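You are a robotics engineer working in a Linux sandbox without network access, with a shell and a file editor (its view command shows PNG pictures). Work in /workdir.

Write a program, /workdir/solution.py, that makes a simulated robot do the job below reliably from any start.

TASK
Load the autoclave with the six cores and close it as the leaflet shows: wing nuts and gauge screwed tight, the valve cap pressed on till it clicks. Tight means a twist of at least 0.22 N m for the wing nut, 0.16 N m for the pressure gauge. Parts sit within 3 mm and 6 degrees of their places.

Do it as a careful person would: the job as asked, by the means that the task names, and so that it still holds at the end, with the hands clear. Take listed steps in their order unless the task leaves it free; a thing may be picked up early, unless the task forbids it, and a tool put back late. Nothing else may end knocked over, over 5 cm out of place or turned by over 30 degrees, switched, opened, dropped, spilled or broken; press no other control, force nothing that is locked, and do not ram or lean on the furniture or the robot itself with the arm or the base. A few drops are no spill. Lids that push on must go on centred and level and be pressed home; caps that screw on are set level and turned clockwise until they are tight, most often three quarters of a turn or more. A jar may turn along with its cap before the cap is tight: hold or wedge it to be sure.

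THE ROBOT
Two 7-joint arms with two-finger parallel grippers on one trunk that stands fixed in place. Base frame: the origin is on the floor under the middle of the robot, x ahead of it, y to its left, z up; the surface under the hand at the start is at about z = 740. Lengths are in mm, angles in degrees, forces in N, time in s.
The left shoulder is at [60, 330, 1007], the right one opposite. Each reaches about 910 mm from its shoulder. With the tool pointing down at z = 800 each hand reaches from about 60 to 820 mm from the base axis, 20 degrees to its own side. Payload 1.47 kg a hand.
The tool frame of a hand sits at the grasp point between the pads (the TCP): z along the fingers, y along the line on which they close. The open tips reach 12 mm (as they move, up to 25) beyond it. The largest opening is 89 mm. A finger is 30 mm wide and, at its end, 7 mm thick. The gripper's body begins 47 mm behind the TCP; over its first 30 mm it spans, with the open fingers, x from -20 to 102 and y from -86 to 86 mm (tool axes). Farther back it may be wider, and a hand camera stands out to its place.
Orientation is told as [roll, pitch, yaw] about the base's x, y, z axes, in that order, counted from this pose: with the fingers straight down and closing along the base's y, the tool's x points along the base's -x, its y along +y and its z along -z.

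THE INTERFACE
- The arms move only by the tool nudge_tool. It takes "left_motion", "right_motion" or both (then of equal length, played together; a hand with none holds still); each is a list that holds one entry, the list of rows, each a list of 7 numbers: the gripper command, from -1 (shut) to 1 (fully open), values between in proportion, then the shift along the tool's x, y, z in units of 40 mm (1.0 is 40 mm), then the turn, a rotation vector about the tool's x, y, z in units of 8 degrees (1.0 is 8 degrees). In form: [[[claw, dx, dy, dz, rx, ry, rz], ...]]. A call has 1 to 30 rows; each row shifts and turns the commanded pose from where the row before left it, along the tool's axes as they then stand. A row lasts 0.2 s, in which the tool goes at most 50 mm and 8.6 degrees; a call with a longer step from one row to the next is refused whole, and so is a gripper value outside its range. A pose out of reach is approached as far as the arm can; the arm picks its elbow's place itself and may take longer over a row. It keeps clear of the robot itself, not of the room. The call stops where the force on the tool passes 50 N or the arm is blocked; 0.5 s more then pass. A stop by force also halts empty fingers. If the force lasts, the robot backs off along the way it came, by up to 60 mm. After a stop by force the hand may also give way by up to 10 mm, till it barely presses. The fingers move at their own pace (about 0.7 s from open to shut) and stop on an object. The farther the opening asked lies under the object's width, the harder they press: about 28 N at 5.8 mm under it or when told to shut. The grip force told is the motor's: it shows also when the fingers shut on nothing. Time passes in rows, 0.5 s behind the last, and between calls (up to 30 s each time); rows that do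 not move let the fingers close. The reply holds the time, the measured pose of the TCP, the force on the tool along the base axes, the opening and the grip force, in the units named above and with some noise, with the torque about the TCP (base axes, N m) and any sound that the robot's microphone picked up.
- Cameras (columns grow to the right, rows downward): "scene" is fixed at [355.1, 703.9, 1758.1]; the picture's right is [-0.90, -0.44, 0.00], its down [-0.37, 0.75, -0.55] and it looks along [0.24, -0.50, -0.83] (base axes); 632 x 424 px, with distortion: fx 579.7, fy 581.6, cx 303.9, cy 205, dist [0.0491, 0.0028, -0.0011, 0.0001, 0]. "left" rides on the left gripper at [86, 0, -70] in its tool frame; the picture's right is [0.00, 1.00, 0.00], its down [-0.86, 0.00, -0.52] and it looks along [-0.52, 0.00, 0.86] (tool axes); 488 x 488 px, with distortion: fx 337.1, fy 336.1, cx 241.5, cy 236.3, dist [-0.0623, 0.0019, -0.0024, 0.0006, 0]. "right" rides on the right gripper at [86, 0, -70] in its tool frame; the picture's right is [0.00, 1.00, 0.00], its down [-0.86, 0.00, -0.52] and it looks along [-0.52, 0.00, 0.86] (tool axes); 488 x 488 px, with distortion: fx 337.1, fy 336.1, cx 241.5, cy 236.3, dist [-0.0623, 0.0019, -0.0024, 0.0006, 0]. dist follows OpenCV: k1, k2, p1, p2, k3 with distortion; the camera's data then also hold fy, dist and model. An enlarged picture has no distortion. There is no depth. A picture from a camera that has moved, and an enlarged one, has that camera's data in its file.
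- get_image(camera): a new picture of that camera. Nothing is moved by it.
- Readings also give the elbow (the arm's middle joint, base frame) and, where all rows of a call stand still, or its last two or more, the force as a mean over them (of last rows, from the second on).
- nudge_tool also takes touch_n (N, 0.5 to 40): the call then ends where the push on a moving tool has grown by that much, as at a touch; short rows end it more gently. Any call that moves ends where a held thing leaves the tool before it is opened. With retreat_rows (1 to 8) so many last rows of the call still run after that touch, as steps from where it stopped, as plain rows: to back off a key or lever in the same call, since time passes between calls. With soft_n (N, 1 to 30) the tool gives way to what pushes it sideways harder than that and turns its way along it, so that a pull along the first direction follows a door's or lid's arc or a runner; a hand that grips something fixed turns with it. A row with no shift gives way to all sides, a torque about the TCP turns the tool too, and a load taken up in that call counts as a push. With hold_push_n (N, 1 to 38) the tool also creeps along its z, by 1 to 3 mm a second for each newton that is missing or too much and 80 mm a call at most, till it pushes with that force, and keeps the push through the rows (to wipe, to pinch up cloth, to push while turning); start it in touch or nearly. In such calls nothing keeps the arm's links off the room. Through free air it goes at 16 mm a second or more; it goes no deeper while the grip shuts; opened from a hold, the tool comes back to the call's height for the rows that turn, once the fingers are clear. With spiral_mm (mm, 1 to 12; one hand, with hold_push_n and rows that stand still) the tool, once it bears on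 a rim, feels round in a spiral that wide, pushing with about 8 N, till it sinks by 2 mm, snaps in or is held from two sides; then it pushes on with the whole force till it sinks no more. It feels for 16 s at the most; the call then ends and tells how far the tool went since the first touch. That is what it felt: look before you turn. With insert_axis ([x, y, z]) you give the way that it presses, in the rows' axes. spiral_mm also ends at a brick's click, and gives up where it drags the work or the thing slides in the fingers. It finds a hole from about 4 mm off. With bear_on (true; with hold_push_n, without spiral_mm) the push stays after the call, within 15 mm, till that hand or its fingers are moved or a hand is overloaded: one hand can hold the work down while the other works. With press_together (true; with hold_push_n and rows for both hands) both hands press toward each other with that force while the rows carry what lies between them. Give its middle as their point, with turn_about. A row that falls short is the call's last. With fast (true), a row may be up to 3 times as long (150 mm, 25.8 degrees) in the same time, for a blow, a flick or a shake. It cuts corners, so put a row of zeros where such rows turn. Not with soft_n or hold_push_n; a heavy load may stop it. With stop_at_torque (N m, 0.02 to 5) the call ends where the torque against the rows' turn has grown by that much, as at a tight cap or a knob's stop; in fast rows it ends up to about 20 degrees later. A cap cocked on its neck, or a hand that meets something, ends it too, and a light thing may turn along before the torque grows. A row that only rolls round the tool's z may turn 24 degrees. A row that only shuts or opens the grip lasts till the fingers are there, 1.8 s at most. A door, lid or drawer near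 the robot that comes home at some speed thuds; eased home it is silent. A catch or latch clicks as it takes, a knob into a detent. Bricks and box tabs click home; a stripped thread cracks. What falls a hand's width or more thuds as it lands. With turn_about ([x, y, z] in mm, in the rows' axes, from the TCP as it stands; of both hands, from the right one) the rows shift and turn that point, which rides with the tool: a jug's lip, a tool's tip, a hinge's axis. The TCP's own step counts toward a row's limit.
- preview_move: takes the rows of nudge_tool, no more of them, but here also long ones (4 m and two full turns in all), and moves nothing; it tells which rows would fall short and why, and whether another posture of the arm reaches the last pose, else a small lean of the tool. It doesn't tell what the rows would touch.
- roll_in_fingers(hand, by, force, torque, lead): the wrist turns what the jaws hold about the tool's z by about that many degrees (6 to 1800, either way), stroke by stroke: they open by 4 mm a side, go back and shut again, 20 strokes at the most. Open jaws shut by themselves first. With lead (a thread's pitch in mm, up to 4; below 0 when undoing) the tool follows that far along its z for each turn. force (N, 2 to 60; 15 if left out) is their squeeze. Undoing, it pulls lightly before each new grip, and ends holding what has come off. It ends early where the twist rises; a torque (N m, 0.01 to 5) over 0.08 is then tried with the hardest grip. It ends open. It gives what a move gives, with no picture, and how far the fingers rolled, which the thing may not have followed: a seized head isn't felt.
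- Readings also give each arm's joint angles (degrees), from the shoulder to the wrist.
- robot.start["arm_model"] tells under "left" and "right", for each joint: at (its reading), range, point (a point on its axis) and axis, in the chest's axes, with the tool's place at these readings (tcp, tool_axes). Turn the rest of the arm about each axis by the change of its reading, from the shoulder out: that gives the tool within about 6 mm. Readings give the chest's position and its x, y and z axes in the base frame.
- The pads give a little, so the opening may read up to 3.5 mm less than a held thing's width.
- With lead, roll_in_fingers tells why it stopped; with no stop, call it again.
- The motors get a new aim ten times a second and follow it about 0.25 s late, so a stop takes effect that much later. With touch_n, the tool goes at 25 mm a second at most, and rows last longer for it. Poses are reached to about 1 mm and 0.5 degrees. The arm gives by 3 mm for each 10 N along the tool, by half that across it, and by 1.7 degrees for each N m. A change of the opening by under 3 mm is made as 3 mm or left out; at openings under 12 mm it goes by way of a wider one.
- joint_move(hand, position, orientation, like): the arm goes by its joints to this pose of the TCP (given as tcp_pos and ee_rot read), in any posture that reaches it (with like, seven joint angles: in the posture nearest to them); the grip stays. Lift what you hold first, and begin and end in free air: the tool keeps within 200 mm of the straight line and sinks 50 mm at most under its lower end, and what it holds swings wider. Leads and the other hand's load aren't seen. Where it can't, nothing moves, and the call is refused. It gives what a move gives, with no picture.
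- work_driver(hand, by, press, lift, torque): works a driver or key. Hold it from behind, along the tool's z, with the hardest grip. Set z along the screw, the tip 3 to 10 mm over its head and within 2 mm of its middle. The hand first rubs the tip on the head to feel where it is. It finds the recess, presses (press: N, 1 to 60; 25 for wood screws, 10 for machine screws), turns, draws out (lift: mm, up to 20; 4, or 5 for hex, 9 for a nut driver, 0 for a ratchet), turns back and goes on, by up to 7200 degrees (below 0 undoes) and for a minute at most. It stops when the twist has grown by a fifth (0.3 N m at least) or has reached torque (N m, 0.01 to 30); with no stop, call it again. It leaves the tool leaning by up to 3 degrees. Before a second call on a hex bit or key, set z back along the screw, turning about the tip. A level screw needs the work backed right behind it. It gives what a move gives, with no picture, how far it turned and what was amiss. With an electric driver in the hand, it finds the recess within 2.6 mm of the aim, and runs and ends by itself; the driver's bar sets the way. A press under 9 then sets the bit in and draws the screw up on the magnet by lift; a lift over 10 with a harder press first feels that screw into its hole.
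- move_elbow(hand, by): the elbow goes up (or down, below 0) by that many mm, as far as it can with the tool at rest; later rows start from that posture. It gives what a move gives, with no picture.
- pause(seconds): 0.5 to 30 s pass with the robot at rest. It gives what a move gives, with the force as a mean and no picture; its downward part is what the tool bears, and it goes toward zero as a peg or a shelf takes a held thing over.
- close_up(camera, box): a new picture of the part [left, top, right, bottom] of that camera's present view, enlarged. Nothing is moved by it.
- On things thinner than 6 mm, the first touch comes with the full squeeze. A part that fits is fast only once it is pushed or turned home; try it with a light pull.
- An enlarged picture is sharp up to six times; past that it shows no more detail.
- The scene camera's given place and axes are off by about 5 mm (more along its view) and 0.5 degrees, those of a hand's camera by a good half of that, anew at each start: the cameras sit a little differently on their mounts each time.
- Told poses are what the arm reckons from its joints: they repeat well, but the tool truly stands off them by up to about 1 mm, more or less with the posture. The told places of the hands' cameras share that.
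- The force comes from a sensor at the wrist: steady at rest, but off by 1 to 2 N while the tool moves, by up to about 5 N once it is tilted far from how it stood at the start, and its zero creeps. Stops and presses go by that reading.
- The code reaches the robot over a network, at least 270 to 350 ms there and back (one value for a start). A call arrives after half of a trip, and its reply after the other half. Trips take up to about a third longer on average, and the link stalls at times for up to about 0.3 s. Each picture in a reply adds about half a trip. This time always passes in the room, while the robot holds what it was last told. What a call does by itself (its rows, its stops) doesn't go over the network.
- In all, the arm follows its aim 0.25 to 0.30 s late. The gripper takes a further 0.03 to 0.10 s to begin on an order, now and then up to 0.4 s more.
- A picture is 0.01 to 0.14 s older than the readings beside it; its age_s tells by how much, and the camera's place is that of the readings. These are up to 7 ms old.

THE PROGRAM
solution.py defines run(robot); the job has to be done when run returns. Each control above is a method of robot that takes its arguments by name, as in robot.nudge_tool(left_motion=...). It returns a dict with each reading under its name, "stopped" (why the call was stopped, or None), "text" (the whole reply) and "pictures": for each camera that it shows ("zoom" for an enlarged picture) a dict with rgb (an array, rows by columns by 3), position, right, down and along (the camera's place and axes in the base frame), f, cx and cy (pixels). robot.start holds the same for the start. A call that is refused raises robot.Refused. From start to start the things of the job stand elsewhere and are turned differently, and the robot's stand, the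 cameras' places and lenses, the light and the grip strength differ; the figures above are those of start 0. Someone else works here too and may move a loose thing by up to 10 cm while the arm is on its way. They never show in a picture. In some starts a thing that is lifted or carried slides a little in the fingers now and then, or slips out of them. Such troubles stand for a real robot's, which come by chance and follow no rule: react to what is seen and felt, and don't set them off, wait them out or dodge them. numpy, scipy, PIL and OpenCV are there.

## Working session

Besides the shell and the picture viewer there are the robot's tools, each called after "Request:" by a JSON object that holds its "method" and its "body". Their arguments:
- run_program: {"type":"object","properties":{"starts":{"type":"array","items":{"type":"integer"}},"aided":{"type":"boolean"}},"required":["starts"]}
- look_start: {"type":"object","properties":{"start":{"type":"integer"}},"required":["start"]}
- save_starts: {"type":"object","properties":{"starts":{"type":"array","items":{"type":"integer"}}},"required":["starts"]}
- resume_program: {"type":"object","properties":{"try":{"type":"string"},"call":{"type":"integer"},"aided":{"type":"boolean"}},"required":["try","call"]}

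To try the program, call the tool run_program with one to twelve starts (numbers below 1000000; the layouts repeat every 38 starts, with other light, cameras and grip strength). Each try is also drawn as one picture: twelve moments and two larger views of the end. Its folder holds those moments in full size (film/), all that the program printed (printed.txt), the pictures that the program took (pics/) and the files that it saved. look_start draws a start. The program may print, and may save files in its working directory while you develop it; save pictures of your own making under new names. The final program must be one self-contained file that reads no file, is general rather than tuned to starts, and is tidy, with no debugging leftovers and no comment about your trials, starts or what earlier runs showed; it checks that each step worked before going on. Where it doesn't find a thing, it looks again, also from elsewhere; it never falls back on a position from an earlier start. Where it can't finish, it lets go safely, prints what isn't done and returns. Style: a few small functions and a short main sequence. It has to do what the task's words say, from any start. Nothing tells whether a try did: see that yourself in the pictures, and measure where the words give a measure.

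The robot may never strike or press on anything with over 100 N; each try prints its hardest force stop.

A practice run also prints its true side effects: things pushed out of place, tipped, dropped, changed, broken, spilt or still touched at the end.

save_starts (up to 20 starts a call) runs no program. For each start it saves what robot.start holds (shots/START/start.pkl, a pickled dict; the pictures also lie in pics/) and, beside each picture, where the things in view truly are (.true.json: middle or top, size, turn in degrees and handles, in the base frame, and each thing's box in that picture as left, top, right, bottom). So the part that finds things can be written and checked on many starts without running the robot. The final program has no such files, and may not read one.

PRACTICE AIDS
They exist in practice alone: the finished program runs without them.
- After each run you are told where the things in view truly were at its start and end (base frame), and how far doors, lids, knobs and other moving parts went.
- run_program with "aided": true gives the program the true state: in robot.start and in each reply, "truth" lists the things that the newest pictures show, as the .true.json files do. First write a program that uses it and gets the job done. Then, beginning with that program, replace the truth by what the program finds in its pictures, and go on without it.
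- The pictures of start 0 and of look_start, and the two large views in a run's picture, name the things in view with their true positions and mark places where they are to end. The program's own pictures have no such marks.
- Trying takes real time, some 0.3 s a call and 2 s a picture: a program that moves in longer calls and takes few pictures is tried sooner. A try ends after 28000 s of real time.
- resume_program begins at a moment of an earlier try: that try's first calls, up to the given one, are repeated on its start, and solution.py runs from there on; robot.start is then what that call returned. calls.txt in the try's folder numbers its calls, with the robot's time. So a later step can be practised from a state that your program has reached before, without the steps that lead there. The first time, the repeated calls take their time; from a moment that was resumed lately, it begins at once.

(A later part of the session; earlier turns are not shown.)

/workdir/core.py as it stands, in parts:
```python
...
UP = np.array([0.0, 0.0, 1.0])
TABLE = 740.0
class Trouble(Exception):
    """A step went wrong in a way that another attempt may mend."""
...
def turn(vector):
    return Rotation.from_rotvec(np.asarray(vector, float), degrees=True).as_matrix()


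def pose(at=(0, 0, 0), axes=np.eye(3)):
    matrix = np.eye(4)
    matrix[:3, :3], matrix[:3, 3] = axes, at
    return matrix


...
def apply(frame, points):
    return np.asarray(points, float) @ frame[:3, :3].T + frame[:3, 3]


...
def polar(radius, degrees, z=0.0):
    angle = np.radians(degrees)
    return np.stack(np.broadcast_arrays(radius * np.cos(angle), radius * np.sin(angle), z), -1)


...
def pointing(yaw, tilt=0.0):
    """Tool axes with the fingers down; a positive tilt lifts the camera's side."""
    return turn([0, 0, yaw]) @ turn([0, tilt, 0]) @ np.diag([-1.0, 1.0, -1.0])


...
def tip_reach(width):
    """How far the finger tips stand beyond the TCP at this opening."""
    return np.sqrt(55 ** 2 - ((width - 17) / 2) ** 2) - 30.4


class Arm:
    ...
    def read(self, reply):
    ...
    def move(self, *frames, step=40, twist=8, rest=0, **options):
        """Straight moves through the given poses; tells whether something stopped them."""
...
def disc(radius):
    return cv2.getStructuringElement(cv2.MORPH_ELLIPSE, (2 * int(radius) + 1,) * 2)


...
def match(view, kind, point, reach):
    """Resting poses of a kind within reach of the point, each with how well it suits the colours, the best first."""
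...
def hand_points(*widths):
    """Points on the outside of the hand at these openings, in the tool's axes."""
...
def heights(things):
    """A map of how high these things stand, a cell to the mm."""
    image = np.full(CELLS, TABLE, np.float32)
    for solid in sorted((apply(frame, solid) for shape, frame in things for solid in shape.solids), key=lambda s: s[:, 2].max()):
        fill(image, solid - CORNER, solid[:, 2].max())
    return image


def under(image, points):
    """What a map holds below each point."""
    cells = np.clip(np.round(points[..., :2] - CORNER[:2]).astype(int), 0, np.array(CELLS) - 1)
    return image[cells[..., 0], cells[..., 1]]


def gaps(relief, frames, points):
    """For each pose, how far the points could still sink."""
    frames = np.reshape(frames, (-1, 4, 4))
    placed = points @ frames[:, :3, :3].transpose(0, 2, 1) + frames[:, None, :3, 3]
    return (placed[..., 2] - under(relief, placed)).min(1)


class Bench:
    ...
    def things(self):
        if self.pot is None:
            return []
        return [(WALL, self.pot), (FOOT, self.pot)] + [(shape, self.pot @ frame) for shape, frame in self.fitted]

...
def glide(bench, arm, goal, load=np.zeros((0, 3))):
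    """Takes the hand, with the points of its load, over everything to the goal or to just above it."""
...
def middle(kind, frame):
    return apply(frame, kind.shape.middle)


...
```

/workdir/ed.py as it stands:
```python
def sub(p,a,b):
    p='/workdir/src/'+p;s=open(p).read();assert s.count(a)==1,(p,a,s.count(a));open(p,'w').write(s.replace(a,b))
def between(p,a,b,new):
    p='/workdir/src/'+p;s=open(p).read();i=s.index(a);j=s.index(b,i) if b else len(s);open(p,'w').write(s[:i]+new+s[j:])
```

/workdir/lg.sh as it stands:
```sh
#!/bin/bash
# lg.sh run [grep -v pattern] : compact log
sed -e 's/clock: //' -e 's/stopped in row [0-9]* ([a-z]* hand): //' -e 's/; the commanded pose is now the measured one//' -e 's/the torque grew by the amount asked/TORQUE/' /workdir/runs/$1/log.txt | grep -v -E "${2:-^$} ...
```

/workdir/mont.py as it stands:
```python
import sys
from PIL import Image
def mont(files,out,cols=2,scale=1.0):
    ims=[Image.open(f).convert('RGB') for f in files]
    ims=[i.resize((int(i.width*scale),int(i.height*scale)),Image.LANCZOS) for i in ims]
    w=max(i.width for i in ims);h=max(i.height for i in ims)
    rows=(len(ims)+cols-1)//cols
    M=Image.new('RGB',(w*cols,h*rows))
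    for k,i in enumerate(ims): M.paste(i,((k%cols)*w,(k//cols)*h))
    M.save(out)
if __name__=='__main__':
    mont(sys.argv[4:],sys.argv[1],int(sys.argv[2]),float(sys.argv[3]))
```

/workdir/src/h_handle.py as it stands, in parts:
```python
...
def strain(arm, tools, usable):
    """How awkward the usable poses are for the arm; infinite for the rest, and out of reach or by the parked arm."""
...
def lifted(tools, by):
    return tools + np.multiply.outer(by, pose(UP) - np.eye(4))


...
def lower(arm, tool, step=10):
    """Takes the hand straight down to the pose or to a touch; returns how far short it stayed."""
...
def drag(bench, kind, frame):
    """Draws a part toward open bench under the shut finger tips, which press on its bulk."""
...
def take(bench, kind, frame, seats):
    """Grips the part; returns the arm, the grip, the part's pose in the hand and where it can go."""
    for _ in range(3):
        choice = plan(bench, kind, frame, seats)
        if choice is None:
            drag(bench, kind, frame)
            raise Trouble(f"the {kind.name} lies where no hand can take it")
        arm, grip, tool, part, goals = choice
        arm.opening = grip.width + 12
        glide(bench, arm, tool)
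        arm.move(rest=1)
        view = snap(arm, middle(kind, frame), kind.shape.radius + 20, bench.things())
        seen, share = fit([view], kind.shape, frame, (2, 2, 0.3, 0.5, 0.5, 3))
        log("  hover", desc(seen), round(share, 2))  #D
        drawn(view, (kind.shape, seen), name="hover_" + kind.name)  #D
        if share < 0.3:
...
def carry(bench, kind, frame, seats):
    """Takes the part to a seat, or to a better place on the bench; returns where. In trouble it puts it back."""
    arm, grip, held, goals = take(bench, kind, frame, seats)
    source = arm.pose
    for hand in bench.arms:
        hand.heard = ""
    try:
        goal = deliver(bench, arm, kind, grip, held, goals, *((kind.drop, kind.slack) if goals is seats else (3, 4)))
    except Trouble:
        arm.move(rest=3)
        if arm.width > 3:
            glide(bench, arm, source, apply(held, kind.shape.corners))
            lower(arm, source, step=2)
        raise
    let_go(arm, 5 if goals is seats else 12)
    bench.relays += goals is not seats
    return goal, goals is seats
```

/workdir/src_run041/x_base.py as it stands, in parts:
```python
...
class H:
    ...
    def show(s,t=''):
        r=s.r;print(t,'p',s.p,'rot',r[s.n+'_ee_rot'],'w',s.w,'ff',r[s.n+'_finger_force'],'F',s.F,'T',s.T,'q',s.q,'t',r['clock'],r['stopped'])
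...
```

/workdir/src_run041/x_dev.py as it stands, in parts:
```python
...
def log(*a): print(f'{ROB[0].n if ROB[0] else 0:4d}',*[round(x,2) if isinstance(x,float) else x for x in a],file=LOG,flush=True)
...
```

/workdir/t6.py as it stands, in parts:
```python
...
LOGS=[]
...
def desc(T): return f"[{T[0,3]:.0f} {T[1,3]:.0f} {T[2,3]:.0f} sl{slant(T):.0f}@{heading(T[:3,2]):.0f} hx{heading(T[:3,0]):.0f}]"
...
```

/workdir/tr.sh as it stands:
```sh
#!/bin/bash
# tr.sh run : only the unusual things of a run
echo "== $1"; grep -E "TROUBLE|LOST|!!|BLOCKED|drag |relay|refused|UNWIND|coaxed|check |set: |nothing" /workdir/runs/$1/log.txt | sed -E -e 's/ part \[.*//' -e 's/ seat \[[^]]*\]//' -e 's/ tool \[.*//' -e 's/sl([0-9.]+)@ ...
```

```bash
cd /workdir && ./tr.sh 045_start11 200; cat t11.py | head -40
```

```text
== 045_start11
  tries: 76.3 80.7 0.4
  tries: 2.8 2.4 0.2
595 check washer [-46.7 -46.6 14.9 sl0.1] 0.64
  tries: 17.2 17.4 7.2
658 drag wing nut 0.09 right [827.4 -430.3 784.6 sl155.0] [30. 51.96 0. ]
663 TROUBLE the wing nut lies where no hand can take it
675 check wing nut [51.3 46.0 25.7 sl0.1] 0.2
681 drag wing nut 0.42 right [833.3 -420.3 784.0 sl155.0] [ 10.42 -59.09 0. ]
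687 TROUBLE the wing nut lies where no hand can take it
699 check wing nut [49.7 45.2 19.5 sl0.3] 0.19
708 plan wing nut right cost 0.57 of 2 relay 495.0 115.0 sl90
734 plan wing nut right cost 2.28 of 52 relay 480.0 100.0 sl0
753 TROUBLE the wing nut has left the hand
761 UNWIND
766 check wing nut [50.1 46.3 20.5 sl0.1] 0.2
776 drag wing nut -1.39 left [545.0 71.2 783.3 sl180.0] [-30. 51.96 0. ]
782 TROUBLE the wing nut lies where no hand can take it
793 check wing nut [48.1 44.3 20.2 sl0.3] 0.22
802 plan wing nut right cost 0.52 of 4 relay 495.0 115.0 sl90
832 plan wing nut right cost 2.56 of 44 relay 480.0 10.0 sl0
  tries: 0.1 0.4
1025 BLOCKED [-25.6 36. 0.5 96.7 31.5 69.1 43.9] right [574.5 -454.0 803.5 sl145.6] clock: 2118.8 stopped in row 1 (right hand): the held thing left the tool; the commanded pose is now the measured on
1026 TROUBLE the hand's move was cut short
1037 check wing nut [-45.2 -44.0 22.5 sl0.0] 0.22
1043 drag wing nut 1.31 right [568.9 -441.6 782.7 sl180.0] [ 10.42 -59.09 0. ]
1048 TROUBLE the wing nut lies where no hand can take it
1059 check wing nut [-49.6 -49.3 25.8 sl0.0] 0.23
1077 BLOCKED [-19.2 23.5 24.9 106.4 -12.5 52.6 24.1] right [609.2 -302.2 862.2 sl179.7] clock: 2232.0 stopped in row 11 (right hand): the held thing left the tool; the commanded pose is now the measur
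1078 TROUBLE the hand's move was cut short
1089 check wing nut [-43.0 -48.5 20.3 sl0.2] 0.21
1095 plan wing nut right cost 0.18 of 60 relay 510.0 -170.0 sl0
  tries: 0.4 0.6
  tries: 5.9 7.1 0.6
1485 plan gauge right cost 0.49 of 40 relay 480.0 -95.0 sl90
  tries: -0.1 2.5 -0.7
  tries: 13.9 13.3 0.1
1640 !! heard: snap
import re,glob,sys,numpy as np
np.set_printoptions(precision=1,suppress=True)
for run in sorted(sum((glob.glob('runs/'+p+'*') for p in sys.argv[2:]),[])):
    kind=None;tries=[]
    def flush():
        global tries
        if tries and kind==sys.argv[1] and direct:
            g,d,arm,tilt,rad,held=tries[-1]
            print(run[5:],arm,f'tilt {tilt:.0f} n {len(tries)} gap {g} tool xy',d,'radial/tang',rad,'held',held, 'first',tries[0][0],tries[0][1])
        tries=[]
    for l in open(run+'/log.txt'):
        m=re.search(r'plan (.*) (left|right) cost',l)
        if m: flush();kind=m[1];direct='direct' in l
        m=re.search(r'in hand .* -> \[(\S+) (\S+) (\S+) .* (\S+)$',l)
        if m: held=m.groups()
        m=re.search(r'gap (\S+) part \[(\S+) (\S+) .*goal \[(\S+) (\S+) .*\] (left|right) \[\S+ \S+ \S+ sl(\S+)@\S+ hx(\S+)\]',l)
        if m:
            g,px,py,gx,gy,arm,sl,hx=m.groups();d=np.array([float(px)-float(gx),float(py)-float(gy)]);a=np.radians(float(hx))
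            b=np.arctan2(float(gy)-(330 if arm=='left' else -330),float(gx)-60);R=lambda a:np.array([[np.cos(a),np.sin(a)],[-np.sin(a),np.cos(a)]])
            tries.append((float(g),R(a)@d,arm[0],180-float(sl),R(b)@d,' '.join(held)))
    flush()
```

```bash
cd /workdir && cat sh.sh; ./sh.sh 045_start11 640 760 190 | head -70
```

```text
#!/bin/bash
# sh.sh run from to [width] [extra grep -v] : compact excerpt
./lg.sh $1 "firm|  pot |level|empty|ELBOW|UNWIND|    off|steer|check ${5:+|$5}" 400 | awk -v a=$2 -v b=$3 '$1>=a && $1<=b' | sed -E -e 's/ goal \[([0-9.-]+ [0-9.-]+ [0-9.]+)[^]]*\]/ goal \1/' -e 's/ T \[[^]]*\]//' -e 's/in hand .* -> /in hand /' -e 's/ seat .*\] / /' -e 's/err \[0. 0. 0.\] //' -e 's/  +/ /g' | cut -c1-${4:-190}
 655 inspect wing nut [ 823.62 -423.64 748. ] score 0.81 [823.6 -436.6 748.0 sl90.0@90 hx180.0]
 658 fit [824.0 -436.3 748.5 sl90.2@91 hx-179.3] 0.86
 658 drag wing nut 0.09 right [827.4 -430.3 784.6 sl155.0@-0 hx-0.0] [30. 51.96 0. ]
 662 miss [ 1.69 -0.78 5.74]
 662 on it right [829.1 -431.1 784.3 sl154.8@-0 hx0.4] w 0.0 F [0.5 0.3 1.9] 1217.6 TOUCH
 663 dragged right [859.0 -379.5 769.2 sl154.8@-0 hx0.4] err [ -0.1 -0.36 -15.1 ] w 0.0 F [0.8 0.1 1.1] 1221.8
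 663 TROUBLE the wing nut lies where no hand can take it
 678 inspect wing nut [ 859. -379.5 769.2] score 0.82 [831.0 -424.4 748.0 sl90.0@90 hx180.0]
 681 fit [830.6 -424.0 748.0 sl90.4@89 hx179.3] 0.88
 681 drag wing nut 0.42 right [833.3 -420.3 784.0 sl155.0@-40 hx-40.0] [ 10.42 -59.09 0. ]
 686 miss [ 0.49 -0.14 5.55]
 686 on it right [833.8 -420.4 783.6 sl154.8@-40 hx-40.1] w 0.0 F [ 0.3 -0.2 2.5] 1277.2 TOUCH
 687 dragged right [844.8 -478.8 769.1 sl154.8@-40 hx-40.1] err [ 0.58 0.69 -14.5 ] w 0.0 F [0.7 0. 1.5] 1281.3
 687 TROUBLE the wing nut lies where no hand can take it
 702 inspect wing nut [ 844.8 -478.8 769.1] score 0.8 [822.8 -418.8 748.0 sl90.0@90 hx180.0]
 705 inspect wing nut [ 822.8 -407.8 748. ] score 0.83 [822.8 -418.8 748.0 sl90.0@90 hx180.0]
 708 fit [824.7 -418.7 748.0 sl90.1@94 hx-176.0] 0.82
 708 plan wing nut right cost 0.57 of 2 relay [495.0 115.0 748.0 sl90.0@114 hx-156.3] tool [818.8 -408.0 769.3 sl163.8@3 hx4.0] in part [1.0 -21.9 11.0 sl90.0@90 hx0.0]
 711 hover [824.4 -419.3 747.7 sl89.8@93 hx-176.7] 0.73
 714 miss [-0.38 0.11 -0.16]
 715 shut right [818.2 -408.6 769.0 sl163.8@4 hx4.1] err [-0.38 0.01 -0.06] w 22.0 F [0.31 0.3 1.1 ] 1344.7
 719 in hand [-1.6 11.3 22.3 sl88.9@-90 hx0.0] 0.97
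 722 miss [-0.28 1.51 2.36]
 722 set: rise -3.0 gap -0.6 part [494.7 116.6 747.3 sl89.9@114 hx23.8] goal 495.0 115.0 748.0 right [491.9 127.2 769.9 sl178.8@123 hx23.8] w 22.0 F [0.2 0.8 1.5] 1366.8 TOUCH
 731 inspect wing nut [490.6 125.03 748. ] score 0.81 [494.1 116.5 748.0 sl90.0@120 hx-150.0]
 734 fit [492.8 115.6 748.2 sl91.7@114 hx-155.5] 0.74
 734 plan wing nut right cost 2.28 of 52 relay [480.0 100.0 740.0 sl0.0@0 hx0.0] tool [480.3 137.3 766.1 sl171.5@13 hx114.0] in part [2.9 -18.5 24.4 sl90.0@98 hx80.7]
 739 hover [493.7 116.1 747.9 sl90.9@114 hx-155.6] 0.57
 743 miss [-0.14 0.15 1.07]
 745 shut right [480.3 138.8 767.7 sl172.0@16 hx114.2] err [-0.94 1.05 2.85] w 38.0 F [-1.34 -1.1 6.68] 1417.2
 749 in hand [-25.4 0.1 20.4 sl89.4@1 hx91.0] 0.73
 752 !! the held thing left the tool
 752 miss [-1.16 0.39 63.04]
 752 set: rise -3.0 gap 60.0 part [478.8 100.2 803.4 sl27.3@90 hx0.1] goal 480.0 100.0 743.4 right [480.1 93.5 835.2 sl116.7@96 hx92.3] w 11.5 F [2.2 2.1 1.1] 1430.1 the held thing left the 
 753 TROUBLE the wing nut has left the hand
```

```bash
cd /workdir && ./sh.sh 045_start11 1005 1100 190 | head -60; ls runs/045_start11/*.jpg | sed 's/.*\///' | awk '$1>"0640" && $1<"1100"' | grep -v check | tr '\n' ' '
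```

```text
1005 stroke 180 z 19.83 right [601.3 6.9 900.1 sl179.8@-175 hx-58.1] err [-0.02 0.41 -0.4 ] w 4.5 F [1.2 4.4 1.4] 2074.8
1008 stroke 179 z 19.21 right [601.3 6.8 899.0 sl179.9@167 hx-57.8] err [-0.02 0.31 -0.87] w 4.5 F [2.1 4.3 1.4] 2083.9
1008 screwed wing nut False [-47.1 46.4 19.2 sl0.0@0 hx122.7] to go 60
1012 inspect wing nut [ 574.07 -443.86 748. ] score 0.83 [575.1 -432.9 748.0 sl90.0@-90 hx0.0]
1015 fit [572.8 -432.8 748.3 sl89.2@-86 hx3.8] 0.84
1015 plan wing nut right cost 1.2 of 92 direct tool [574.1 -453.4 769.5 sl145.8@94 hx-86.2] in part [-0.0 20.8 20.9 sl125.0@-90 hx-90.0]
1018 hover [573.1 -432.6 748.2 sl89.1@-86 hx3.6] 0.73
1022 miss [-0.44 -0.87 -0.12]
1023 shut right [573.9 -454.1 769.5 sl145.5@94 hx-86.5] err [-0.54 -0.97 0.18] w 38.0 F [1.69 1.88 1.05] 2116.2
1025 !! the held thing left the tool
1025 BLOCKED [-25.6 36. 0.5 96.7 31.5 69.1 43.9] right [574.5 -454.0 803.5 sl145.6@94 hx-86.4] w 0.0 F [1.5 2. 1.2] 2118.8 the held thing left the tool
1026 TROUBLE the hand's move was cut short
1040 inspect wing nut [ 574.4 -454. 803.1] score 0.72 [581.2 -444.6 748.0 sl90.0@105 hx-165.0]
1043 fit [577.5 -444.0 746.8 sl66.0@92 hx-171.6] 0.77
1043 drag wing nut 1.31 right [568.9 -441.6 782.7 sl180.0@0 hx20.0] [ 10.42 -59.09 0. ]
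1047 miss [ 0.51 -0.04 6.3 ]
1047 on it right [569.4 -441.6 783.0 sl180.0@0 hx19.9] w 0.0 F [1.2 0.8 2.2] 2170.8 TOUCH
1048 dragged right [580.8 -500.6 769.7 sl180.0@0 hx19.9] err [ 0.98 0.09 -13.3 ] w 0.0 F [1. 1.1 1.3] 2174.9
1048 TROUBLE the wing nut lies where no hand can take it
1062 inspect wing nut [ 580.8 -500.6 769.7] score 0.61 [576.8 -444.6 740.0 sl0.0@0 hx15.0]
1065 inspect wing nut [ 576.8 -444.6 750.95] score 0.58 [576.8 -445.6 740.0 sl0.0@0 hx15.0]
1068 fit [576.9 -445.8 740.2 sl0.2@-86 hx18.0] 0.82
1068 plan wing nut right cost 0.12 of 74 direct tool [573.5 -435.4 773.1 sl180.0@0 hx-72.0] in part [0.0 11.0 32.9 sl180.0@0 hx-90.0]
1071 hover [576.9 -445.8 740.1 sl0.1@-83 hx17.8] 0.79
1074 miss [-0.17 0.16 -0.12]
1075 shut right [573.3 -435.1 773.0 sl180.0@0 hx-72.0] err [-0.17 0.26 -0.02] w 38.0 F [0.59 1.2 1.72] 2227.4
1077 !! the held thing left the tool
1077 BLOCKED [-19.2 23.5 24.9 106.4 -12.5 52.6 24.1] right [609.2 -302.2 862.2 sl179.7@-58 hx-12.7] w 0.0 F [1. 1. 1.1] 2232.0 the held thing left the tool
1078 TROUBLE the hand's move was cut short
1092 inspect wing nut [ 608.8 -302.2 862. ] score 0.57 [615.8 -337.2 740.0 sl0.0@0 hx75.0]
1095 fit [614.7 -337.0 740.6 sl0.3@59 hx71.6] 0.81
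1095 plan wing nut right cost 0.18 of 60 relay [510.0 -170.0 740.0 sl0.0@0 hx0.0] tool [608.1 -334.8 775.6 sl180.0@0 hx-18.4] in part [0.0 7.0 35.0 sl180.0@0 hx-90.0]
1098 hover [614.5 -337.1 740.3 sl0.3@-6 hx70.6] 0.71
0658_look_wingnut.jpg 0681_look_wingnut.jpg 0708_look_wingnut.jpg 0711_hover_wingnut.jpg 0719_hand_wingnut.jpg 0734_look_wingnut.jpg 0739_hover_wingnut.jpg 0749_hand_wingnut.jpg 0776_look_wingnut.jpg 0802_look_wingnut.jpg 0807_hover_wingnut.jpg 0816_hand_wingnut.jpg 0832_look_wingnut.jpg 0838_hover_wingnut.jpg 0849_hand_wingnut.jpg 0864_look_wingnut.jpg 0869_hover_wingnut.jpg 0877_hand_wingnut.jpg 0943_look_wingnut.jpg 0946_hover_wingnut.jpg 0954_hand_wingnut.jpg 1015_look_wingnut.jpg 1018_hover_wingnut.jpg 1043_look_wingnut.jpg 1068_look_wingnut.jpg 1071_hover_wingnut.jpg 1095_look_wingnut.jpg 1098_hover_wingnut.jpg 
```

```bash
cd /workdir && cat > t12.py <<'EOF'
import re,glob,sys,collections
lifts=collections.Counter();lost=[]
for run in sorted(glob.glob('runs/0[3-9][0-9]_start*')):
    if len(sys.argv)>1 and run[5:8]<sys.argv[1]: continue
    try: L=open(run+'/log.txt').read().split('\n')
    except: continue
    kind=None;last=None
    for l in L:
        m=re.search(r'plan (.*) (left|right) cost.*in part (\[.*\])',l)
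        if m: kind=m[1];ip=m[3];last=None
        if ' shut ' in l and kind: lifts[kind]+=1;last=int(l.split()[0])
        if '!!' in l and 'left the tool' in l and last and 'stopped in row' not in l or ('!!' in l and 'left the tool' in l and last):
            print(run[5:],kind,ip,'shut',last,'lost',l.split()[0]);last=None
print(lifts)
EOF
python3 t12.py; grep -i -E "slip|slid" runs/045_start11/*.txt | grep -v "^runs/045_start11/log" | head; ls runs/045_start11 | grep -v -E "jpg|pkl"
```

```text
030_start3 wing nut [0.0 -22.7 18.1 sl125.0@90 hx-90.0] shut 598 lost 600
031_start5 core [15.0 0.0 38.8 sl170.0@180 hx180.0] shut 168 lost 170
033_start10 wing nut [-0.0 -21.6 18.0 sl125.0@90 hx-90.0] shut 911 lost 920
036_start44 core [15.5 0.0 41.5 sl170.0@180 hx-180.0] shut 156 lost 157
038_start3 wing nut [-1.4 -23.1 11.0 sl90.0@90 hx180.0] shut 763 lost 765
039_start3 wing nut [-3.1 -19.1 24.4 sl90.0@82 hx37.7] shut 77 lost 79
039_start3 gauge [0.0 -17.7 48.0 sl125.0@90 hx-90.0] shut 966 lost 968
040_start2 core [15.5 -0.0 41.5 sl170.0@-180 hx180.0] shut 364 lost 366
041_start12 core [11.0 0.0 33.6 sl180.0@0 hx-180.0] shut 290 lost 292
041_start9 lid [0.0 0.0 39.5 sl180.0@0 hx30.0] shut 459 lost 461
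041_start9 valve cap [-10.3 0.0 34.0 sl170.0@0 hx-180.0] shut 1379 lost 1381
045_start1 wing nut [0.0 11.0 30.0 sl180.0@0 hx-90.0] shut 1093 lost 1336
045_start11 wing nut [2.9 -18.5 24.4 sl90.0@98 hx80.7] shut 745 lost 752
045_start11 wing nut [-0.0 20.8 20.9 sl125.0@-90 hx-90.0] shut 1023 lost 1025
045_start11 wing nut [0.0 11.0 32.9 sl180.0@0 hx-90.0] shut 1075 lost 1077
045_start18 core [11.0 0.0 33.6 sl180.0@0 hx180.0] shut 352 lost 354
Counter({'core': 145, 'wing nut': 131, 'washer': 57, 'carrier': 26, 'lid': 19, 'shelf': 17, 'seal': 15, 'gauge': 12, 'valve cap': 10})
calls.txt
film
film.png
log.txt
pics
printed.txt
solution.py
```

```bash
cd /workdir && cat src/y13.py src/y14.py; cat t6.py | head -40; ls runs/045_start11/*.pkl | sed 's/.*\///' | tr '\n' ' '; rm -f v/a.png; python3 mont.py v/a.png 3 0.65 runs/045_start11/0658_look_wingnut.jpg runs/045_start11/0776_look_wingnut.jpg runs/045_start11/1043_look_wingnut.jpg
```

```text
def run(robot):
    robot=Counted(robot);bench=Bench(robot)
    for path in ('038_start3/bench713','038_start4/bench695'):
        restore(bench,f'/workdir/runs/{path}.pkl')
        if all(np.abs(a.aim-a.pose).max()<4 for a in bench.arms): break
    else: raise SystemExit('no state')
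    log(path)
    try:
        survey(bench);fasten_nuts(bench);fit_gauge(bench);fit_cap(bench)
    except Lost as e:
        log('LOST',e);print('LOST',e)
    bench.working.park()


def run(robot):
    bench=Bench(Counted(robot));arm=bench.arms[1];arm.opening=0
    log('AT',arm.joints,desc(arm.pose))
    arm.park()
    log('PARKED',arm.joints,desc(arm.pose))
"""planner coverage with random poses: t6.py kind count"""
import sys,time,pickle,core
from core import *
LOGS=[]
core.log=lambda *a:LOGS.append(a)
def desc(T): return f"[{T[0,3]:.0f} {T[1,3]:.0f} {T[2,3]:.0f} sl{slant(T):.0f}@{heading(T[:3,2]):.0f} hx{heading(T[:3,0]):.0f}]"
core.desc=desc
class Rb: start=pickle.load(open('shots/0/start.pkl','rb'));Refused=Exception
name,count=sys.argv[1],int(sys.argv[2]);rng=np.random.default_rng(int(sys.argv[3]) if len(sys.argv)>3 else 0)
RIM=name=='rim';name='gauge' if RIM else name;CP={'capl':lying(11)[0],'capu':lying(26,tip=(180,0,0))[0],'corel':lying(14)[0]}.get(name);name={'capl':'cap','capu':'cap','corel':'low'}.get(name,name);ROLL=name=='rolled';name='nut' if ROLL else name
def stage(name):
    F=[(CARRIER,pose(-80*UP))];k=rng.integers(3)
    if name=='carrier': return CARRIER,[],pose(-80*UP)@CARRIER.turns
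    if name=='low': return CORE,F+[(CORE,pose(r-76*UP)) for r in RINGS[:k]],pose(RINGS[k]-76*UP)@ANY_TURN
    if name=='shelf': return SHELF,F,pose(-46*UP)@SHELF.turns
    F+=[(SHELF,pose(-46*UP))]
    if name=='high': return CORE,F+[(CORE,pose(r-43*UP)) for r in RINGS[:k]],pose(RINGS[k]-43*UP)@ANY_TURN
    if name=='seal': return SEAL,F,SEAL.turns
    F=[(SEAL,pose())]
    if name=='lid': return LID,F,pose(8*UP)@spin(-90)@LID.turns
    F+=[(LID,pose(8*UP)@spin(-90))];k=rng.integers(4)
    F+=[(WASHER,pose(s+14*UP)) for s in STUDS]
    if name=='nut': return NUT,F+[(NUT,pose(s+19*UP)@spin(rng.uniform(0,180))) for s in STUDS[:k]],pose(STUDS[k]+26.5*UP)@ANY_TURN
    F+=[(NUT,pose(s+19*UP)@spin(rng.uniform(0,180))) for s in STUDS]
    if name=='gauge': return GAUGE,F,pose(44.5*UP)@ANY_TURN
    F+=[(GAUGE,pose(40*UP)@spin(rng.uniform(0,180)))]
    return CAP,F,pose(polar(36,-90,20.5))@ANY_TURN
for i in range(count):
    b=Bench(Rb);b.ground[:]=TABLE;b.pot=pose([rng.choice([497,547,597,647]),rng.choice([-91,-41,9,59,109]),840])
    kind,F,seats=stage(name);b.fitted=[(k.shape,f) for k,f in F];side=1 if name in('carrier','low','high','shelf','seal') else -1
    R=cv2.distanceTransform(np.uint8(heights(b.things())==TABLE),cv2.DIST_L2,5)
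    while True:
        p=np.array([b.pot[0,3]+rng.uniform(-215,230),b.pot[1,3]+side*rng.uniform(-90,480),TABLE])
        if under(R,p)>kind.shape.radius*(.8 if kind.shape.radius>40 else 1)+4 and np.linalg.norm((p-b.nearest(p).shoulder)[:2])<860: break
    rest=(lying(8)[0]@spin(rng.choice([-18.8,18.8])*ROLL) if kind is NUT else lying(11)[0] if kind is GAUGE else np.eye(4));rest=lying(10,tip=(0,71,0))[0] if RIM else rest if CP is None else CP;rest=spin(rng.uniform(0,360))@rest
    fr=pose([*(p-apply(rest,kind.shape.middle))[:2],TABLE])@rest;t=time.time();out=[]
    for hop in range(6):
        ch=plan(b,kind,fr,S:=b.pot@seats)
        if ch is None:
            core.glide=lambda *a:None;core.lower=lambda *a:9
bench1150.pkl bench1240.pkl bench126.pkl bench1549.pkl bench1631.pkl bench169.pkl bench209.pkl bench247.pkl bench288.pkl bench339.pkl bench379.pkl bench414.pkl bench451.pkl bench486.pkl bench523.pkl bench558.pkl bench595.pkl bench652.pkl bench893.pkl bench969.pkl 
```

View /workdir/v/a.png

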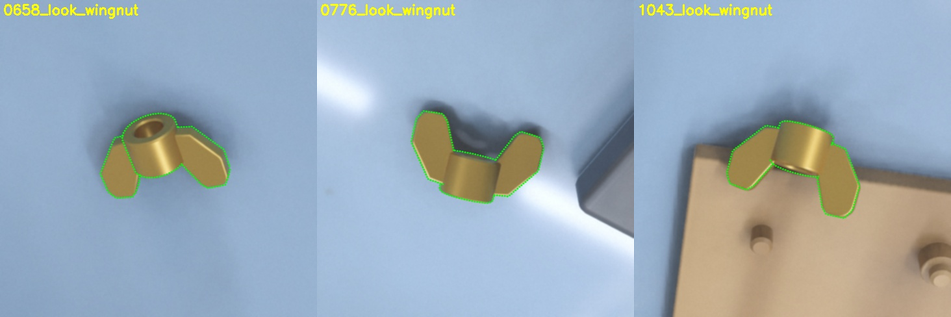

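```bash
cd /workdir && cat > /tmp/e2.py <<'EOF'
from ed import *
between('h_handle.py','def drag(bench, kind, frame):','def take(bench','''def shove(bench, kind, frame):
    """Pushes a part toward open bench with the shut finger tips; returns about where it is then."""
    centre, hand = np.append(middle(kind, frame)[:2], TABLE), hand_points(0)
    relief, room = bench.relief(2, without=(kind.shape, frame)), bench.room((kind.shape, frame))
    own, tips = heights([(kind.shape, frame)]), hand[hand[:, 2] > tip_reach(0) - 15]
    leans = [np.eye(3), *turn(polar(20, range(0, 360, 60))), *turn(polar(40, range(0, 360, 45)))]
    options = []
    for bearing in range(0, 360, 20):
        way = polar(1, bearing)
        back, space = np.max((centre - apply(frame, kind.shape.corners)) @ way), under(room, centre + np.outer([12, 30, 50, 75], way))
        if space.min() < 6 or centre[0] + 120 * way[0] < min(centre[0], bench.pot[0, 3] - 190):
            continue
        tools = np.array([pose(centre - (back + gap) * way + polar(aside, bearing + 90), lean @ pointing(bearing + yaw))
                          for lean, yaw, gap, aside in product(leans, (90, 270), (12, 26), (0, -10, 10))]) @ pose([0, 0, -tip_reach(0)])
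        clear = [gaps(relief, pose(by * way) @ tools, hand) for by in range(0, int(back) + 76, 15)]
        tools = lifted(tools, 2 - np.min(clear + [gaps(cv2.dilate(own, disc(3)), tools, hand)], axis=0))
        bite = -gaps(own, pose((back + 15) * way) @ tools, tips)
        for arm in bench.arms:
            cost = sum(strain(arm, pose(shift) @ tools, bite > 2.5) for shift in (0 * way, 75 * way, 100 * UP)) - np.minimum(bite, 14) / 4
            cost += np.linalg.norm(centre + 55 * way - arm.shoulder) / 40 - np.minimum(space, 90).sum() / 50
            options.append((cost.min() + 2 * bench.doubt * bench.dice.random(), arm, tools[cost.argmin()], (back + 62) * way))
    cost, arm, tool, way = min(options, key=lambda option: option[0], default=[np.inf] * 4)
    if not np.isfinite(cost):
        raise Trouble(f"the {kind.name} lies where no hand can take it")
    log("shove", kind.name, round(cost, 2), arm.name, desc(tool), way)  #D
    arm.opening = 0
    glide(bench, arm, tool)
    lower(arm, tool)
    arm.move(pose(way) @ arm.aim, step=3, touch_n=12)
    show(arm, "  shoved")  #D
    arm.move(pose(40 * UP - 0.1 * way) @ arm.aim, step=10)
    return pose(0.7 * way) @ frame


''')
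EOF
python3 /tmp/e2.py; sed -n 40,70p t6.py
```

```text
            core.glide=lambda *a:None;core.lower=lambda *a:9
            drag(b,kind,fr);L=LOGS[-1];out.append('RAKE %s %s'%(L[2],L[3][0]))
            if not np.isfinite(L[2]): out.append('FAIL');break
            a,c=np.zeros(3),L[5];fr=pose((c-a)*.75)@spin(0)@fr;out[-1]+=f' {c-a} {L[4]}';continue
        arm,grip,tool,part,goals=ch
        c,goal,rise=landing([b.relief(m) for m in (2,5)],arm,grip,inverse(tool)@part,goals,kind.drop if goals is S else 3)
        h=inverse(part)@tool
        out.append(f"{arm.name[0]} g{kind.grips.index(grip)} c{LOGS[-1][4]:.1f} t{180-slant(tool):.0f}/{180-slant(goal@h):.0f} r{rise:.0f}"+(f" d{24-apply(h,[0,0,tip_reach(28)])[2]:.0f}" if kind is CORE else ""))
        if goals is S: break
        fr=goal;b.relays+=1
        if kind is NUT: fr=fr@spin(18.8) if slant(fr)>45 else pose([*fr[:2,3],TABLE])@spin(heading(fr[:3,0]));out[-1]+=' LIE' if slant(fr)>45 else ' UP%.0f'%slant(goal)
    else: out.append('LOOP')
    print(b.pot[:2,3],p[:2].round(),round(np.linalg.norm((p-b.nearest(p).shoulder)[:2])),' | '.join(out),f'{time.time()-t:.0f}s',flush=True)
```

```bash
cd /workdir && cat > /tmp/e3.py <<'EOF'
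from ed import *
sub('h_handle.py','''        if choice is None:
            drag(bench, kind, frame)
            raise Trouble(f"the {kind.name} lies where no hand can take it")
''','''        if choice is None:
            return None
''')
sub('h_handle.py','''    """Grips the part; returns the arm, the grip, the part's pose in the hand and where it can go."""''',
'''    """Grips the part; returns the arm, the grip, the part's pose in the hand and where it can go. None if no hand can."""''')
sub('h_handle.py','''    arm, grip, held, goals = take(bench, kind, frame, seats)
''','''    taken = take(bench, kind, frame, seats)
    if taken is None:
        return shove(bench, kind, frame), False
    arm, grip, held, goals = taken
''')
s=open('/workdir/t6.py').read()
i=s.index("            core.glide=lambda");j=s.index("        arm,grip,tool,part,goals=ch")
s=s[:i]+'''            core.glide=lambda *a:None;core.lower=lambda *a:9;core.show=lambda *a:0;Arm.move=lambda *a,**k:0
            try: fr=shove(b,kind,fr)
            except Trouble: out.append('FAIL');break
            L=LOGS[-1];out.append(f'SHOVE {L[2]} {L[3][0]} {L[4]} {L[5][:2].round()}');continue
'''+s[j:]
s=s.replace("    rest=(lying","""    if os.environ.get('NEAR'): p=b.pot[:3,3]+polar(rng.uniform(85,135),rng.uniform(0,360));p[2]=TABLE if under(R,p)>12 else 756 if under(heights(b.things()),p)==756 and max(abs(p-b.pot[:3,3])[:2])<80 else TABLE;p=p+0 if under(R,p)>12 or p[2]>TABLE else p+(p-b.pot[:3,3])*[.25,.25,0]
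    rest=(lying""").replace("import sys,","import os,sys,").replace("[:2],TABLE])@rest;t=","[:2],p[2]])@rest;t=")
open('/workdir/t6.py','w').write(s)
EOF
python3 /tmp/e3.py; ./mk.sh y9; nproc; (NEAR=1 python3 t6.py nut 14 1 > /tmp/o1 &  NEAR=1 python3 t6.py low 10 2 > /tmp/o2 & python3 t6.py nut 30 5 | grep -E "SHOVE|FAIL|LOOP" > /tmp/o3; wait); cut -c1-230 /tmp/o1 /tmp/o2 /tmp/o3
```

```text
2
[547.   9.] [447. -23.] 494 l g0 c1.8 t45/45 r-3 1s
[497. 109.] [488. 228.] 440 SHOVE 6.51 l [524 230 771 sl140@-90 hx65] [-70.  26.] | l g2 c2.8 t10/57 r-3 UP27 | l g0 c-0.0 t0/0 r-3 3s
[497. -41.] [473.  97.] 475 l g0 c0.0 t0/0 r-3 LIE | l g2 c2.1 t10/63 r-3 UP27 | l g0 c-0.0 t0/0 r-3 3s
[497.   9.] [624.  41.] 634 l g1 c0.4 t0/0 r-1 LIE | l g2 c3.7 t10/63 r-3 UP27 | l g0 c-0.0 t0/0 r-3 2s
[647.   9.] [638. 152.] 605 l g0 c1.2 t35/55 r-3 1s
[647.  59.] [761. -53.] 754 r g0 c1.6 t35/35 r-2 LIE | r g2 c1.9 t10/63 r-3 UP27 | r g0 c0.1 t15/15 r-3 3s
[597. -41.] [572.  83.] 568 r g0 c1.2 t35/55 r-3 1s
[497. 109.] [457.  33.] 496 FAIL 0s
[647. 109.] [687.  31.] 695 FAIL 0s
[497.  59.] [489. 165.] 459 SHOVE 10.08 l [521 163 779 sl160@-90 hx90] [-82.   0.] | l g0 c2.8 t58/32 r-3 2s
[597. -91.] [ 489. -209.] 445 r g1 c0.4 t0/0 r-1 LIE | r g2 c2.6 t10/63 r-3 UP27 | r g0 c-0.0 t0/0 r-3 3s
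[647. 109.] [607.  -8.] 635 r g0 c2.2 t35/55 r-3 0s
[497. -41.] [ 478. -167.] 449 l g0 c0.0 t0/0 r-3 LIE | l g1 c0.9 t9/10 r-0 LIE | r g2 c2.1 t10/63 r-3 UP27 | r g0 c-0.0 t0/0 r-3 3s
[547.   9.] [498. 125.] 484 r g0 c1.4 t35/55 r-3 1s
[647. -41.] [758.  -1.] 772 FAIL 3s
[547. -41.] [ 476. -120.] 466 l g1 c4.9 t10/10 r15 d6 1s
[647.  59.] [754. -28.] 757 r g0 c1.7 t25/25 r-3 d10 | r g1 c4.6 t10/10 r13 d6 4s
[547. 109.] [664. 202.] 617 l g1 c4.0 t10/10 r12 d6 2s
[647. -41.] [549.  24.] 577 r g1 c4.6 t10/10 r12 d6 1s
[647.  59.] [549. -26.] 576 r g1 c4.6 t10/10 r13 d6 2s
[547.   9.] [624.  66.] 623 l g1 c4.3 t10/10 r12 d6 1s
[597.   9.] [478. 114.] 471 l g1 c4.5 t10/10 r12 d6 3s
[647.   9.] [756. 103.] 733 l g1 c4.0 t10/10 r12 d6 2s
[647. 109.] [567.  34.] 587 l g1 c4.5 t10/10 r12 d6 1s
[597.   9.] [ 823. -326.] 763 SHOVE 9.07 r [839 -298 768 sl160@30 hx-51] [-58. -49.] | r g0 c1.2 t35/55 r-3 5s
```

```bash
cd /workdir && cat > /tmp/e4.py <<'EOF'
from ed import *
sub('h_handle.py','''        back, space = np.max((centre - apply(frame, kind.shape.corners)) @ way), under(room, centre + np.outer([12, 30, 50, 75], way))
        if space.min() < 6 or centre[0] + 120 * way[0] < min(centre[0], bench.pot[0, 3] - 190):
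''','''        back, track = np.max((centre - corners) @ way), centre + np.outer([12, 30, 50, 75], way)
        uphill = under(relief, track).max() > corners[:, 2].min() + 5
        if uphill or not under(room, track[-1]) or centre[0] + 120 * way[0] < min(centre[0], bench.pot[0, 3] - 190):
''')
sub('h_handle.py','np.minimum(space, 90).sum() / 50','np.minimum(under(room, track), 90).sum() / 50')
sub('h_handle.py','''    centre, hand = np.append(middle(kind, frame)[:2], TABLE), hand_points(0)
    relief, room''','''    centre, corners, hand = np.append(middle(kind, frame)[:2], TABLE), apply(frame, kind.shape.corners), hand_points(0)
    relief, room''')
sub('h_handle.py','(0, -10, 10))','(0, -9, 9, -18, 18))')
sub('h_handle.py',"bite = -gaps(own, pose((back + 15) * way) @ tools, tips)","bite = -gaps(cv2.erode(own, disc(1)), pose((back + 15) * way) @ tools, tips)")
EOF
python3 /tmp/e4.py; ./mk.sh y9;  (NEAR=1 python3 t6.py nut 40 1 | grep -E "SHOVE|FAIL|LOOP" > /tmp/o1 &  (NEAR=1 python3 t6.py low 16 2; NEAR=1 python3 t6.py gauge 16 2)| grep -E "SHOVE|FAIL|LOOP"  > /tmp/o2 ; wait); cut -c1-200 /tmp/o1 /tmp/o2
```

```text
[497. 109.] [488. 228.] 440 SHOVE 6.64 l [525 237 767 sl180@0 hx90] [-73.   0.] | l g1 c1.0 t10/10 r-1 LIE | l g2 c2.1 t10/63 r-3 UP27 | l g0 c-0.0 t0/0 r-3 2s
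[497. 109.] [457.  33.] 496 SHOVE 11.88 l [493 -8 782 sl160@90 hx-111] [-76.  28.] | l g0 c1.3 t35/55 r-3 2s
[647. 109.] [687.  31.] 695 SHOVE 16.06 r [721 15 781 sl160@90 hx-69] [-74. -27.] | SHOVE 12.09 r [682 1 776 sl160@90 hx-69] [-74. -27.] | l g0 c0.7 t20/20 r-1 LIE | r g2 c1.7 t10/63 r-3 UP27 | l g0 c
[497.  59.] [489. 165.] 459 SHOVE 9.66 l [521 183 775 sl180@0 hx90] [-82.   0.] | l g0 c2.8 t58/32 r-3 1s
[647.  59.] [553. -36.] 574 SHOVE 7.65 r [540 -14 768 sl160@90 hx-9] [-13. -76.] | r g0 c1.2 t35/55 r-3 3s
[547. -41.] [626. -95.] 613 SHOVE 13.4 r [649 -72 788 sl160@150 hx-30] [-41. -70.] | r g1 c1.5 t10/10 r1 LIE | l g2 c2.4 t10/63 r-3 UP27 | r g0 c-0.0 t0/0 r-3 2s
[597. -91.] [706. -35.] 710 SHOVE 15.65 l [713 -62 766 sl140@-90 hx8] [-14.  77.] | l g0 c0.7 t20/20 r-1 LIE | l g2 c3.0 t10/63 r-3 UP27 | l g0 c-0.0 t0/0 r-3 3s
[647.  59.] [689. 168.] 649 SHOVE 11.66 l [721 176 767 sl180@0 hx70] [-73.  26.] | l g0 c1.2 t35/55 r-3 2s
[547.   9.] [610.  67.] 610 SHOVE 15.14 l [593 101 786 sl160@-90 hx69] [ 71. -26.] | SHOVE 11.14 l [673 15 767 sl180@0 hx-10] [14. 80.] | l g2 c2.2 t8/63 r-3 UP27 | r g0 c-0.0 t0/0 r-3 4s
[497.   9.] [394.  70.] 423 SHOVE 7.06 r [391 100 766 sl180@0 hx150] [-37. -64.] | l g0 c1.2 t35/55 r-3 2s
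[547. -91.] [483.  13.] 528 SHOVE 8.05 l [514 31 767 sl180@0 hx90] [-81.   0.] | r g0 c0.0 t0/0 r-3 LIE | r g2 c2.1 t10/63 r-3 UP27 | l g0 c0.0 t0/0 r-3 4s
[497. -41.] [566.  18.] 594 SHOVE 12.48 l [596 -3 782 sl160@-150 hx9] [-14.  77.] | r g0 c1.2 t35/35 r-2 LIE | l g2 c2.1 t10/63 r-3 UP27 | l g0 c-0.0 t0/0 r-3 4s
[547.  59.] [505. -52.] 525 SHOVE 8.15 r [535 -70 767 sl180@0 hx-90] [-80.   0.] | l g1 c0.4 t0/0 r-1 LIE | r g2 c2.4 t10/63 r-3 UP27 | l g0 c0.0 t0/0 r-3 2s
[597. -91.] [ 496. -151.] 471 SHOVE 9.6 r [490 -113 772 sl140@-45 hx154] [-38. -66.] | r g0 c1.2 t35/55 r-3 2s
[497. 109.] [576. 145.] 548 SHOVE 12.04 l [606 125 780 sl160@-150 hx9] [-13.  76.] | SHOVE 8.7 l [597 179 780 sl160@-150 hx9] [-13.  76.] | l g2 c1.4 t10/57 r-3 UP27 | l g0 c-0.0 t0/0 r-3 5s
[547.   9.] [686. -63.] 681 SHOVE 12.74 r [717 -71 767 sl180@0 hx-70] [-72. -26.] | SHOVE 10.26 r [670 -76 766 sl180@0 hx-50] [-61. -51.] | l g0 c0.3 t0/0 r-3 LIE | r g2 c2.5 t10/63 r-3 UP27 | l g0 c-
[547. -91.] [581.  23.] 605 SHOVE 11.11 l [613 17 770 sl160@-150 hx51] [-58.  49.] | r g0 c1.2 t35/55 r-3 3s
[547. -91.] [ 672. -107.] 651 FAIL 1s
[647. -41.] [758.  -1.] 772 FAIL 2s
[647. -41.] [758. -36.] 757 FAIL 1s
[647. -41.] [ 752. -108.] 727 SHOVE 16.64 r [754 -82 784 sl140@90 hx8] [ 13. -75.] | r g1 c5.1 t10/10 r12 d6 3s
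[597. 109.] [668.  46.] 671 SHOVE 14.92 r [709 65 787 sl140@90 hx-24] [-43. -75.] | r g3 c0.9 t20/20 r-3 | r g1 c1.4 t35/57 r-3 5s
[547. 109.] [602.   7.] 631 SHOVE 11.83 r [647 -4 770 sl160@90 hx-69] [-85. -31.] | l g2 c1.1 t20/20 r-3 | r g0 c1.4 t35/55 r-3 5s
[597. 109.] [709. 123.] 682 SHOVE 13.74 l [734 95 776 sl160@-90 hx9] [-16.  89.] | SHOVE 10.88 l [723 149 767 sl180@0 hx10] [-16.  89.] | l g2 c0.5 t0/0 r-3 | l g2 c1.4 t35/57 r-3 6s
[597. -41.] [697. -35.] 702 FAIL 1s
[597. 109.] [662.  50.] 663 SHOVE 16.93 r [699 64 796 sl140@90 hx-24] [-47. -81.] | r g2 c1.2 t20/20 r-3 | r g0 c1.4 t35/55 r-3 5s
```

```bash
cd /workdir && cat mk.sh && sed -i '/if bench.doubt > 1.3: raise Lost/d' src/i_steps.py && cat > final.sh <<'EOF'
#!/bin/bash
# final.sh [out] : the program without its development lines
cd /workdir; out=${1:-solution.py}
cat src/[a-w]_*.py | grep -v '#D$' | cat -s > /tmp/f0.py
python3 - "$out" <<'PY'
import re,sys
s=open('/tmp/f0.py').read()
s=re.sub(r'\n+(def |class |# -----)',r'\n\n\n\1',s)
s=re.sub(r'(# -----[^\n]*)\n\n\n',r'\1\n\n',s)
s=re.sub(r'\n\n(?=[A-Z_]+(, [A-Z_]+)* = )',lambda m:m[0],s)
lines=s.split('\n');out=[]
for i,l in enumerate(lines):
    if l and not l[0].isspace() and len(out)>1 and out[-1]=='' and out[-2].startswith('    ') and not out[-2].startswith('      '*2+' ') and re.match(r'[A-Za-z_, ]+ = ',l): out.append('')
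    out.append(l)
open(sys.argv[1],'w').write('\n'.join(out).rstrip()+'\n')
PY
python3 -m py_compile $out && grep -n -E '\b(log|show|drawn|keep|desc)\(' $out | grep -v np.log; python3 -m pyflakes $out 2>/dev/null; wc $out; awk 'length>130' $out | wc -l
EOF
chmod +x final.sh; ./final.sh /tmp/final.py; ./mk.sh y9
```

```text
#!/bin/bash
# mk.sh yN : core + dev helpers + main yN
cd /workdir; cat src/[a-w]_*.py src/x_dev.py src/$1.py > solution.py; cat src/[a-w]_*.py > core.py; python3 -m py_compile solution.py
 1358  8911 69496 /tmp/final.py
13
```

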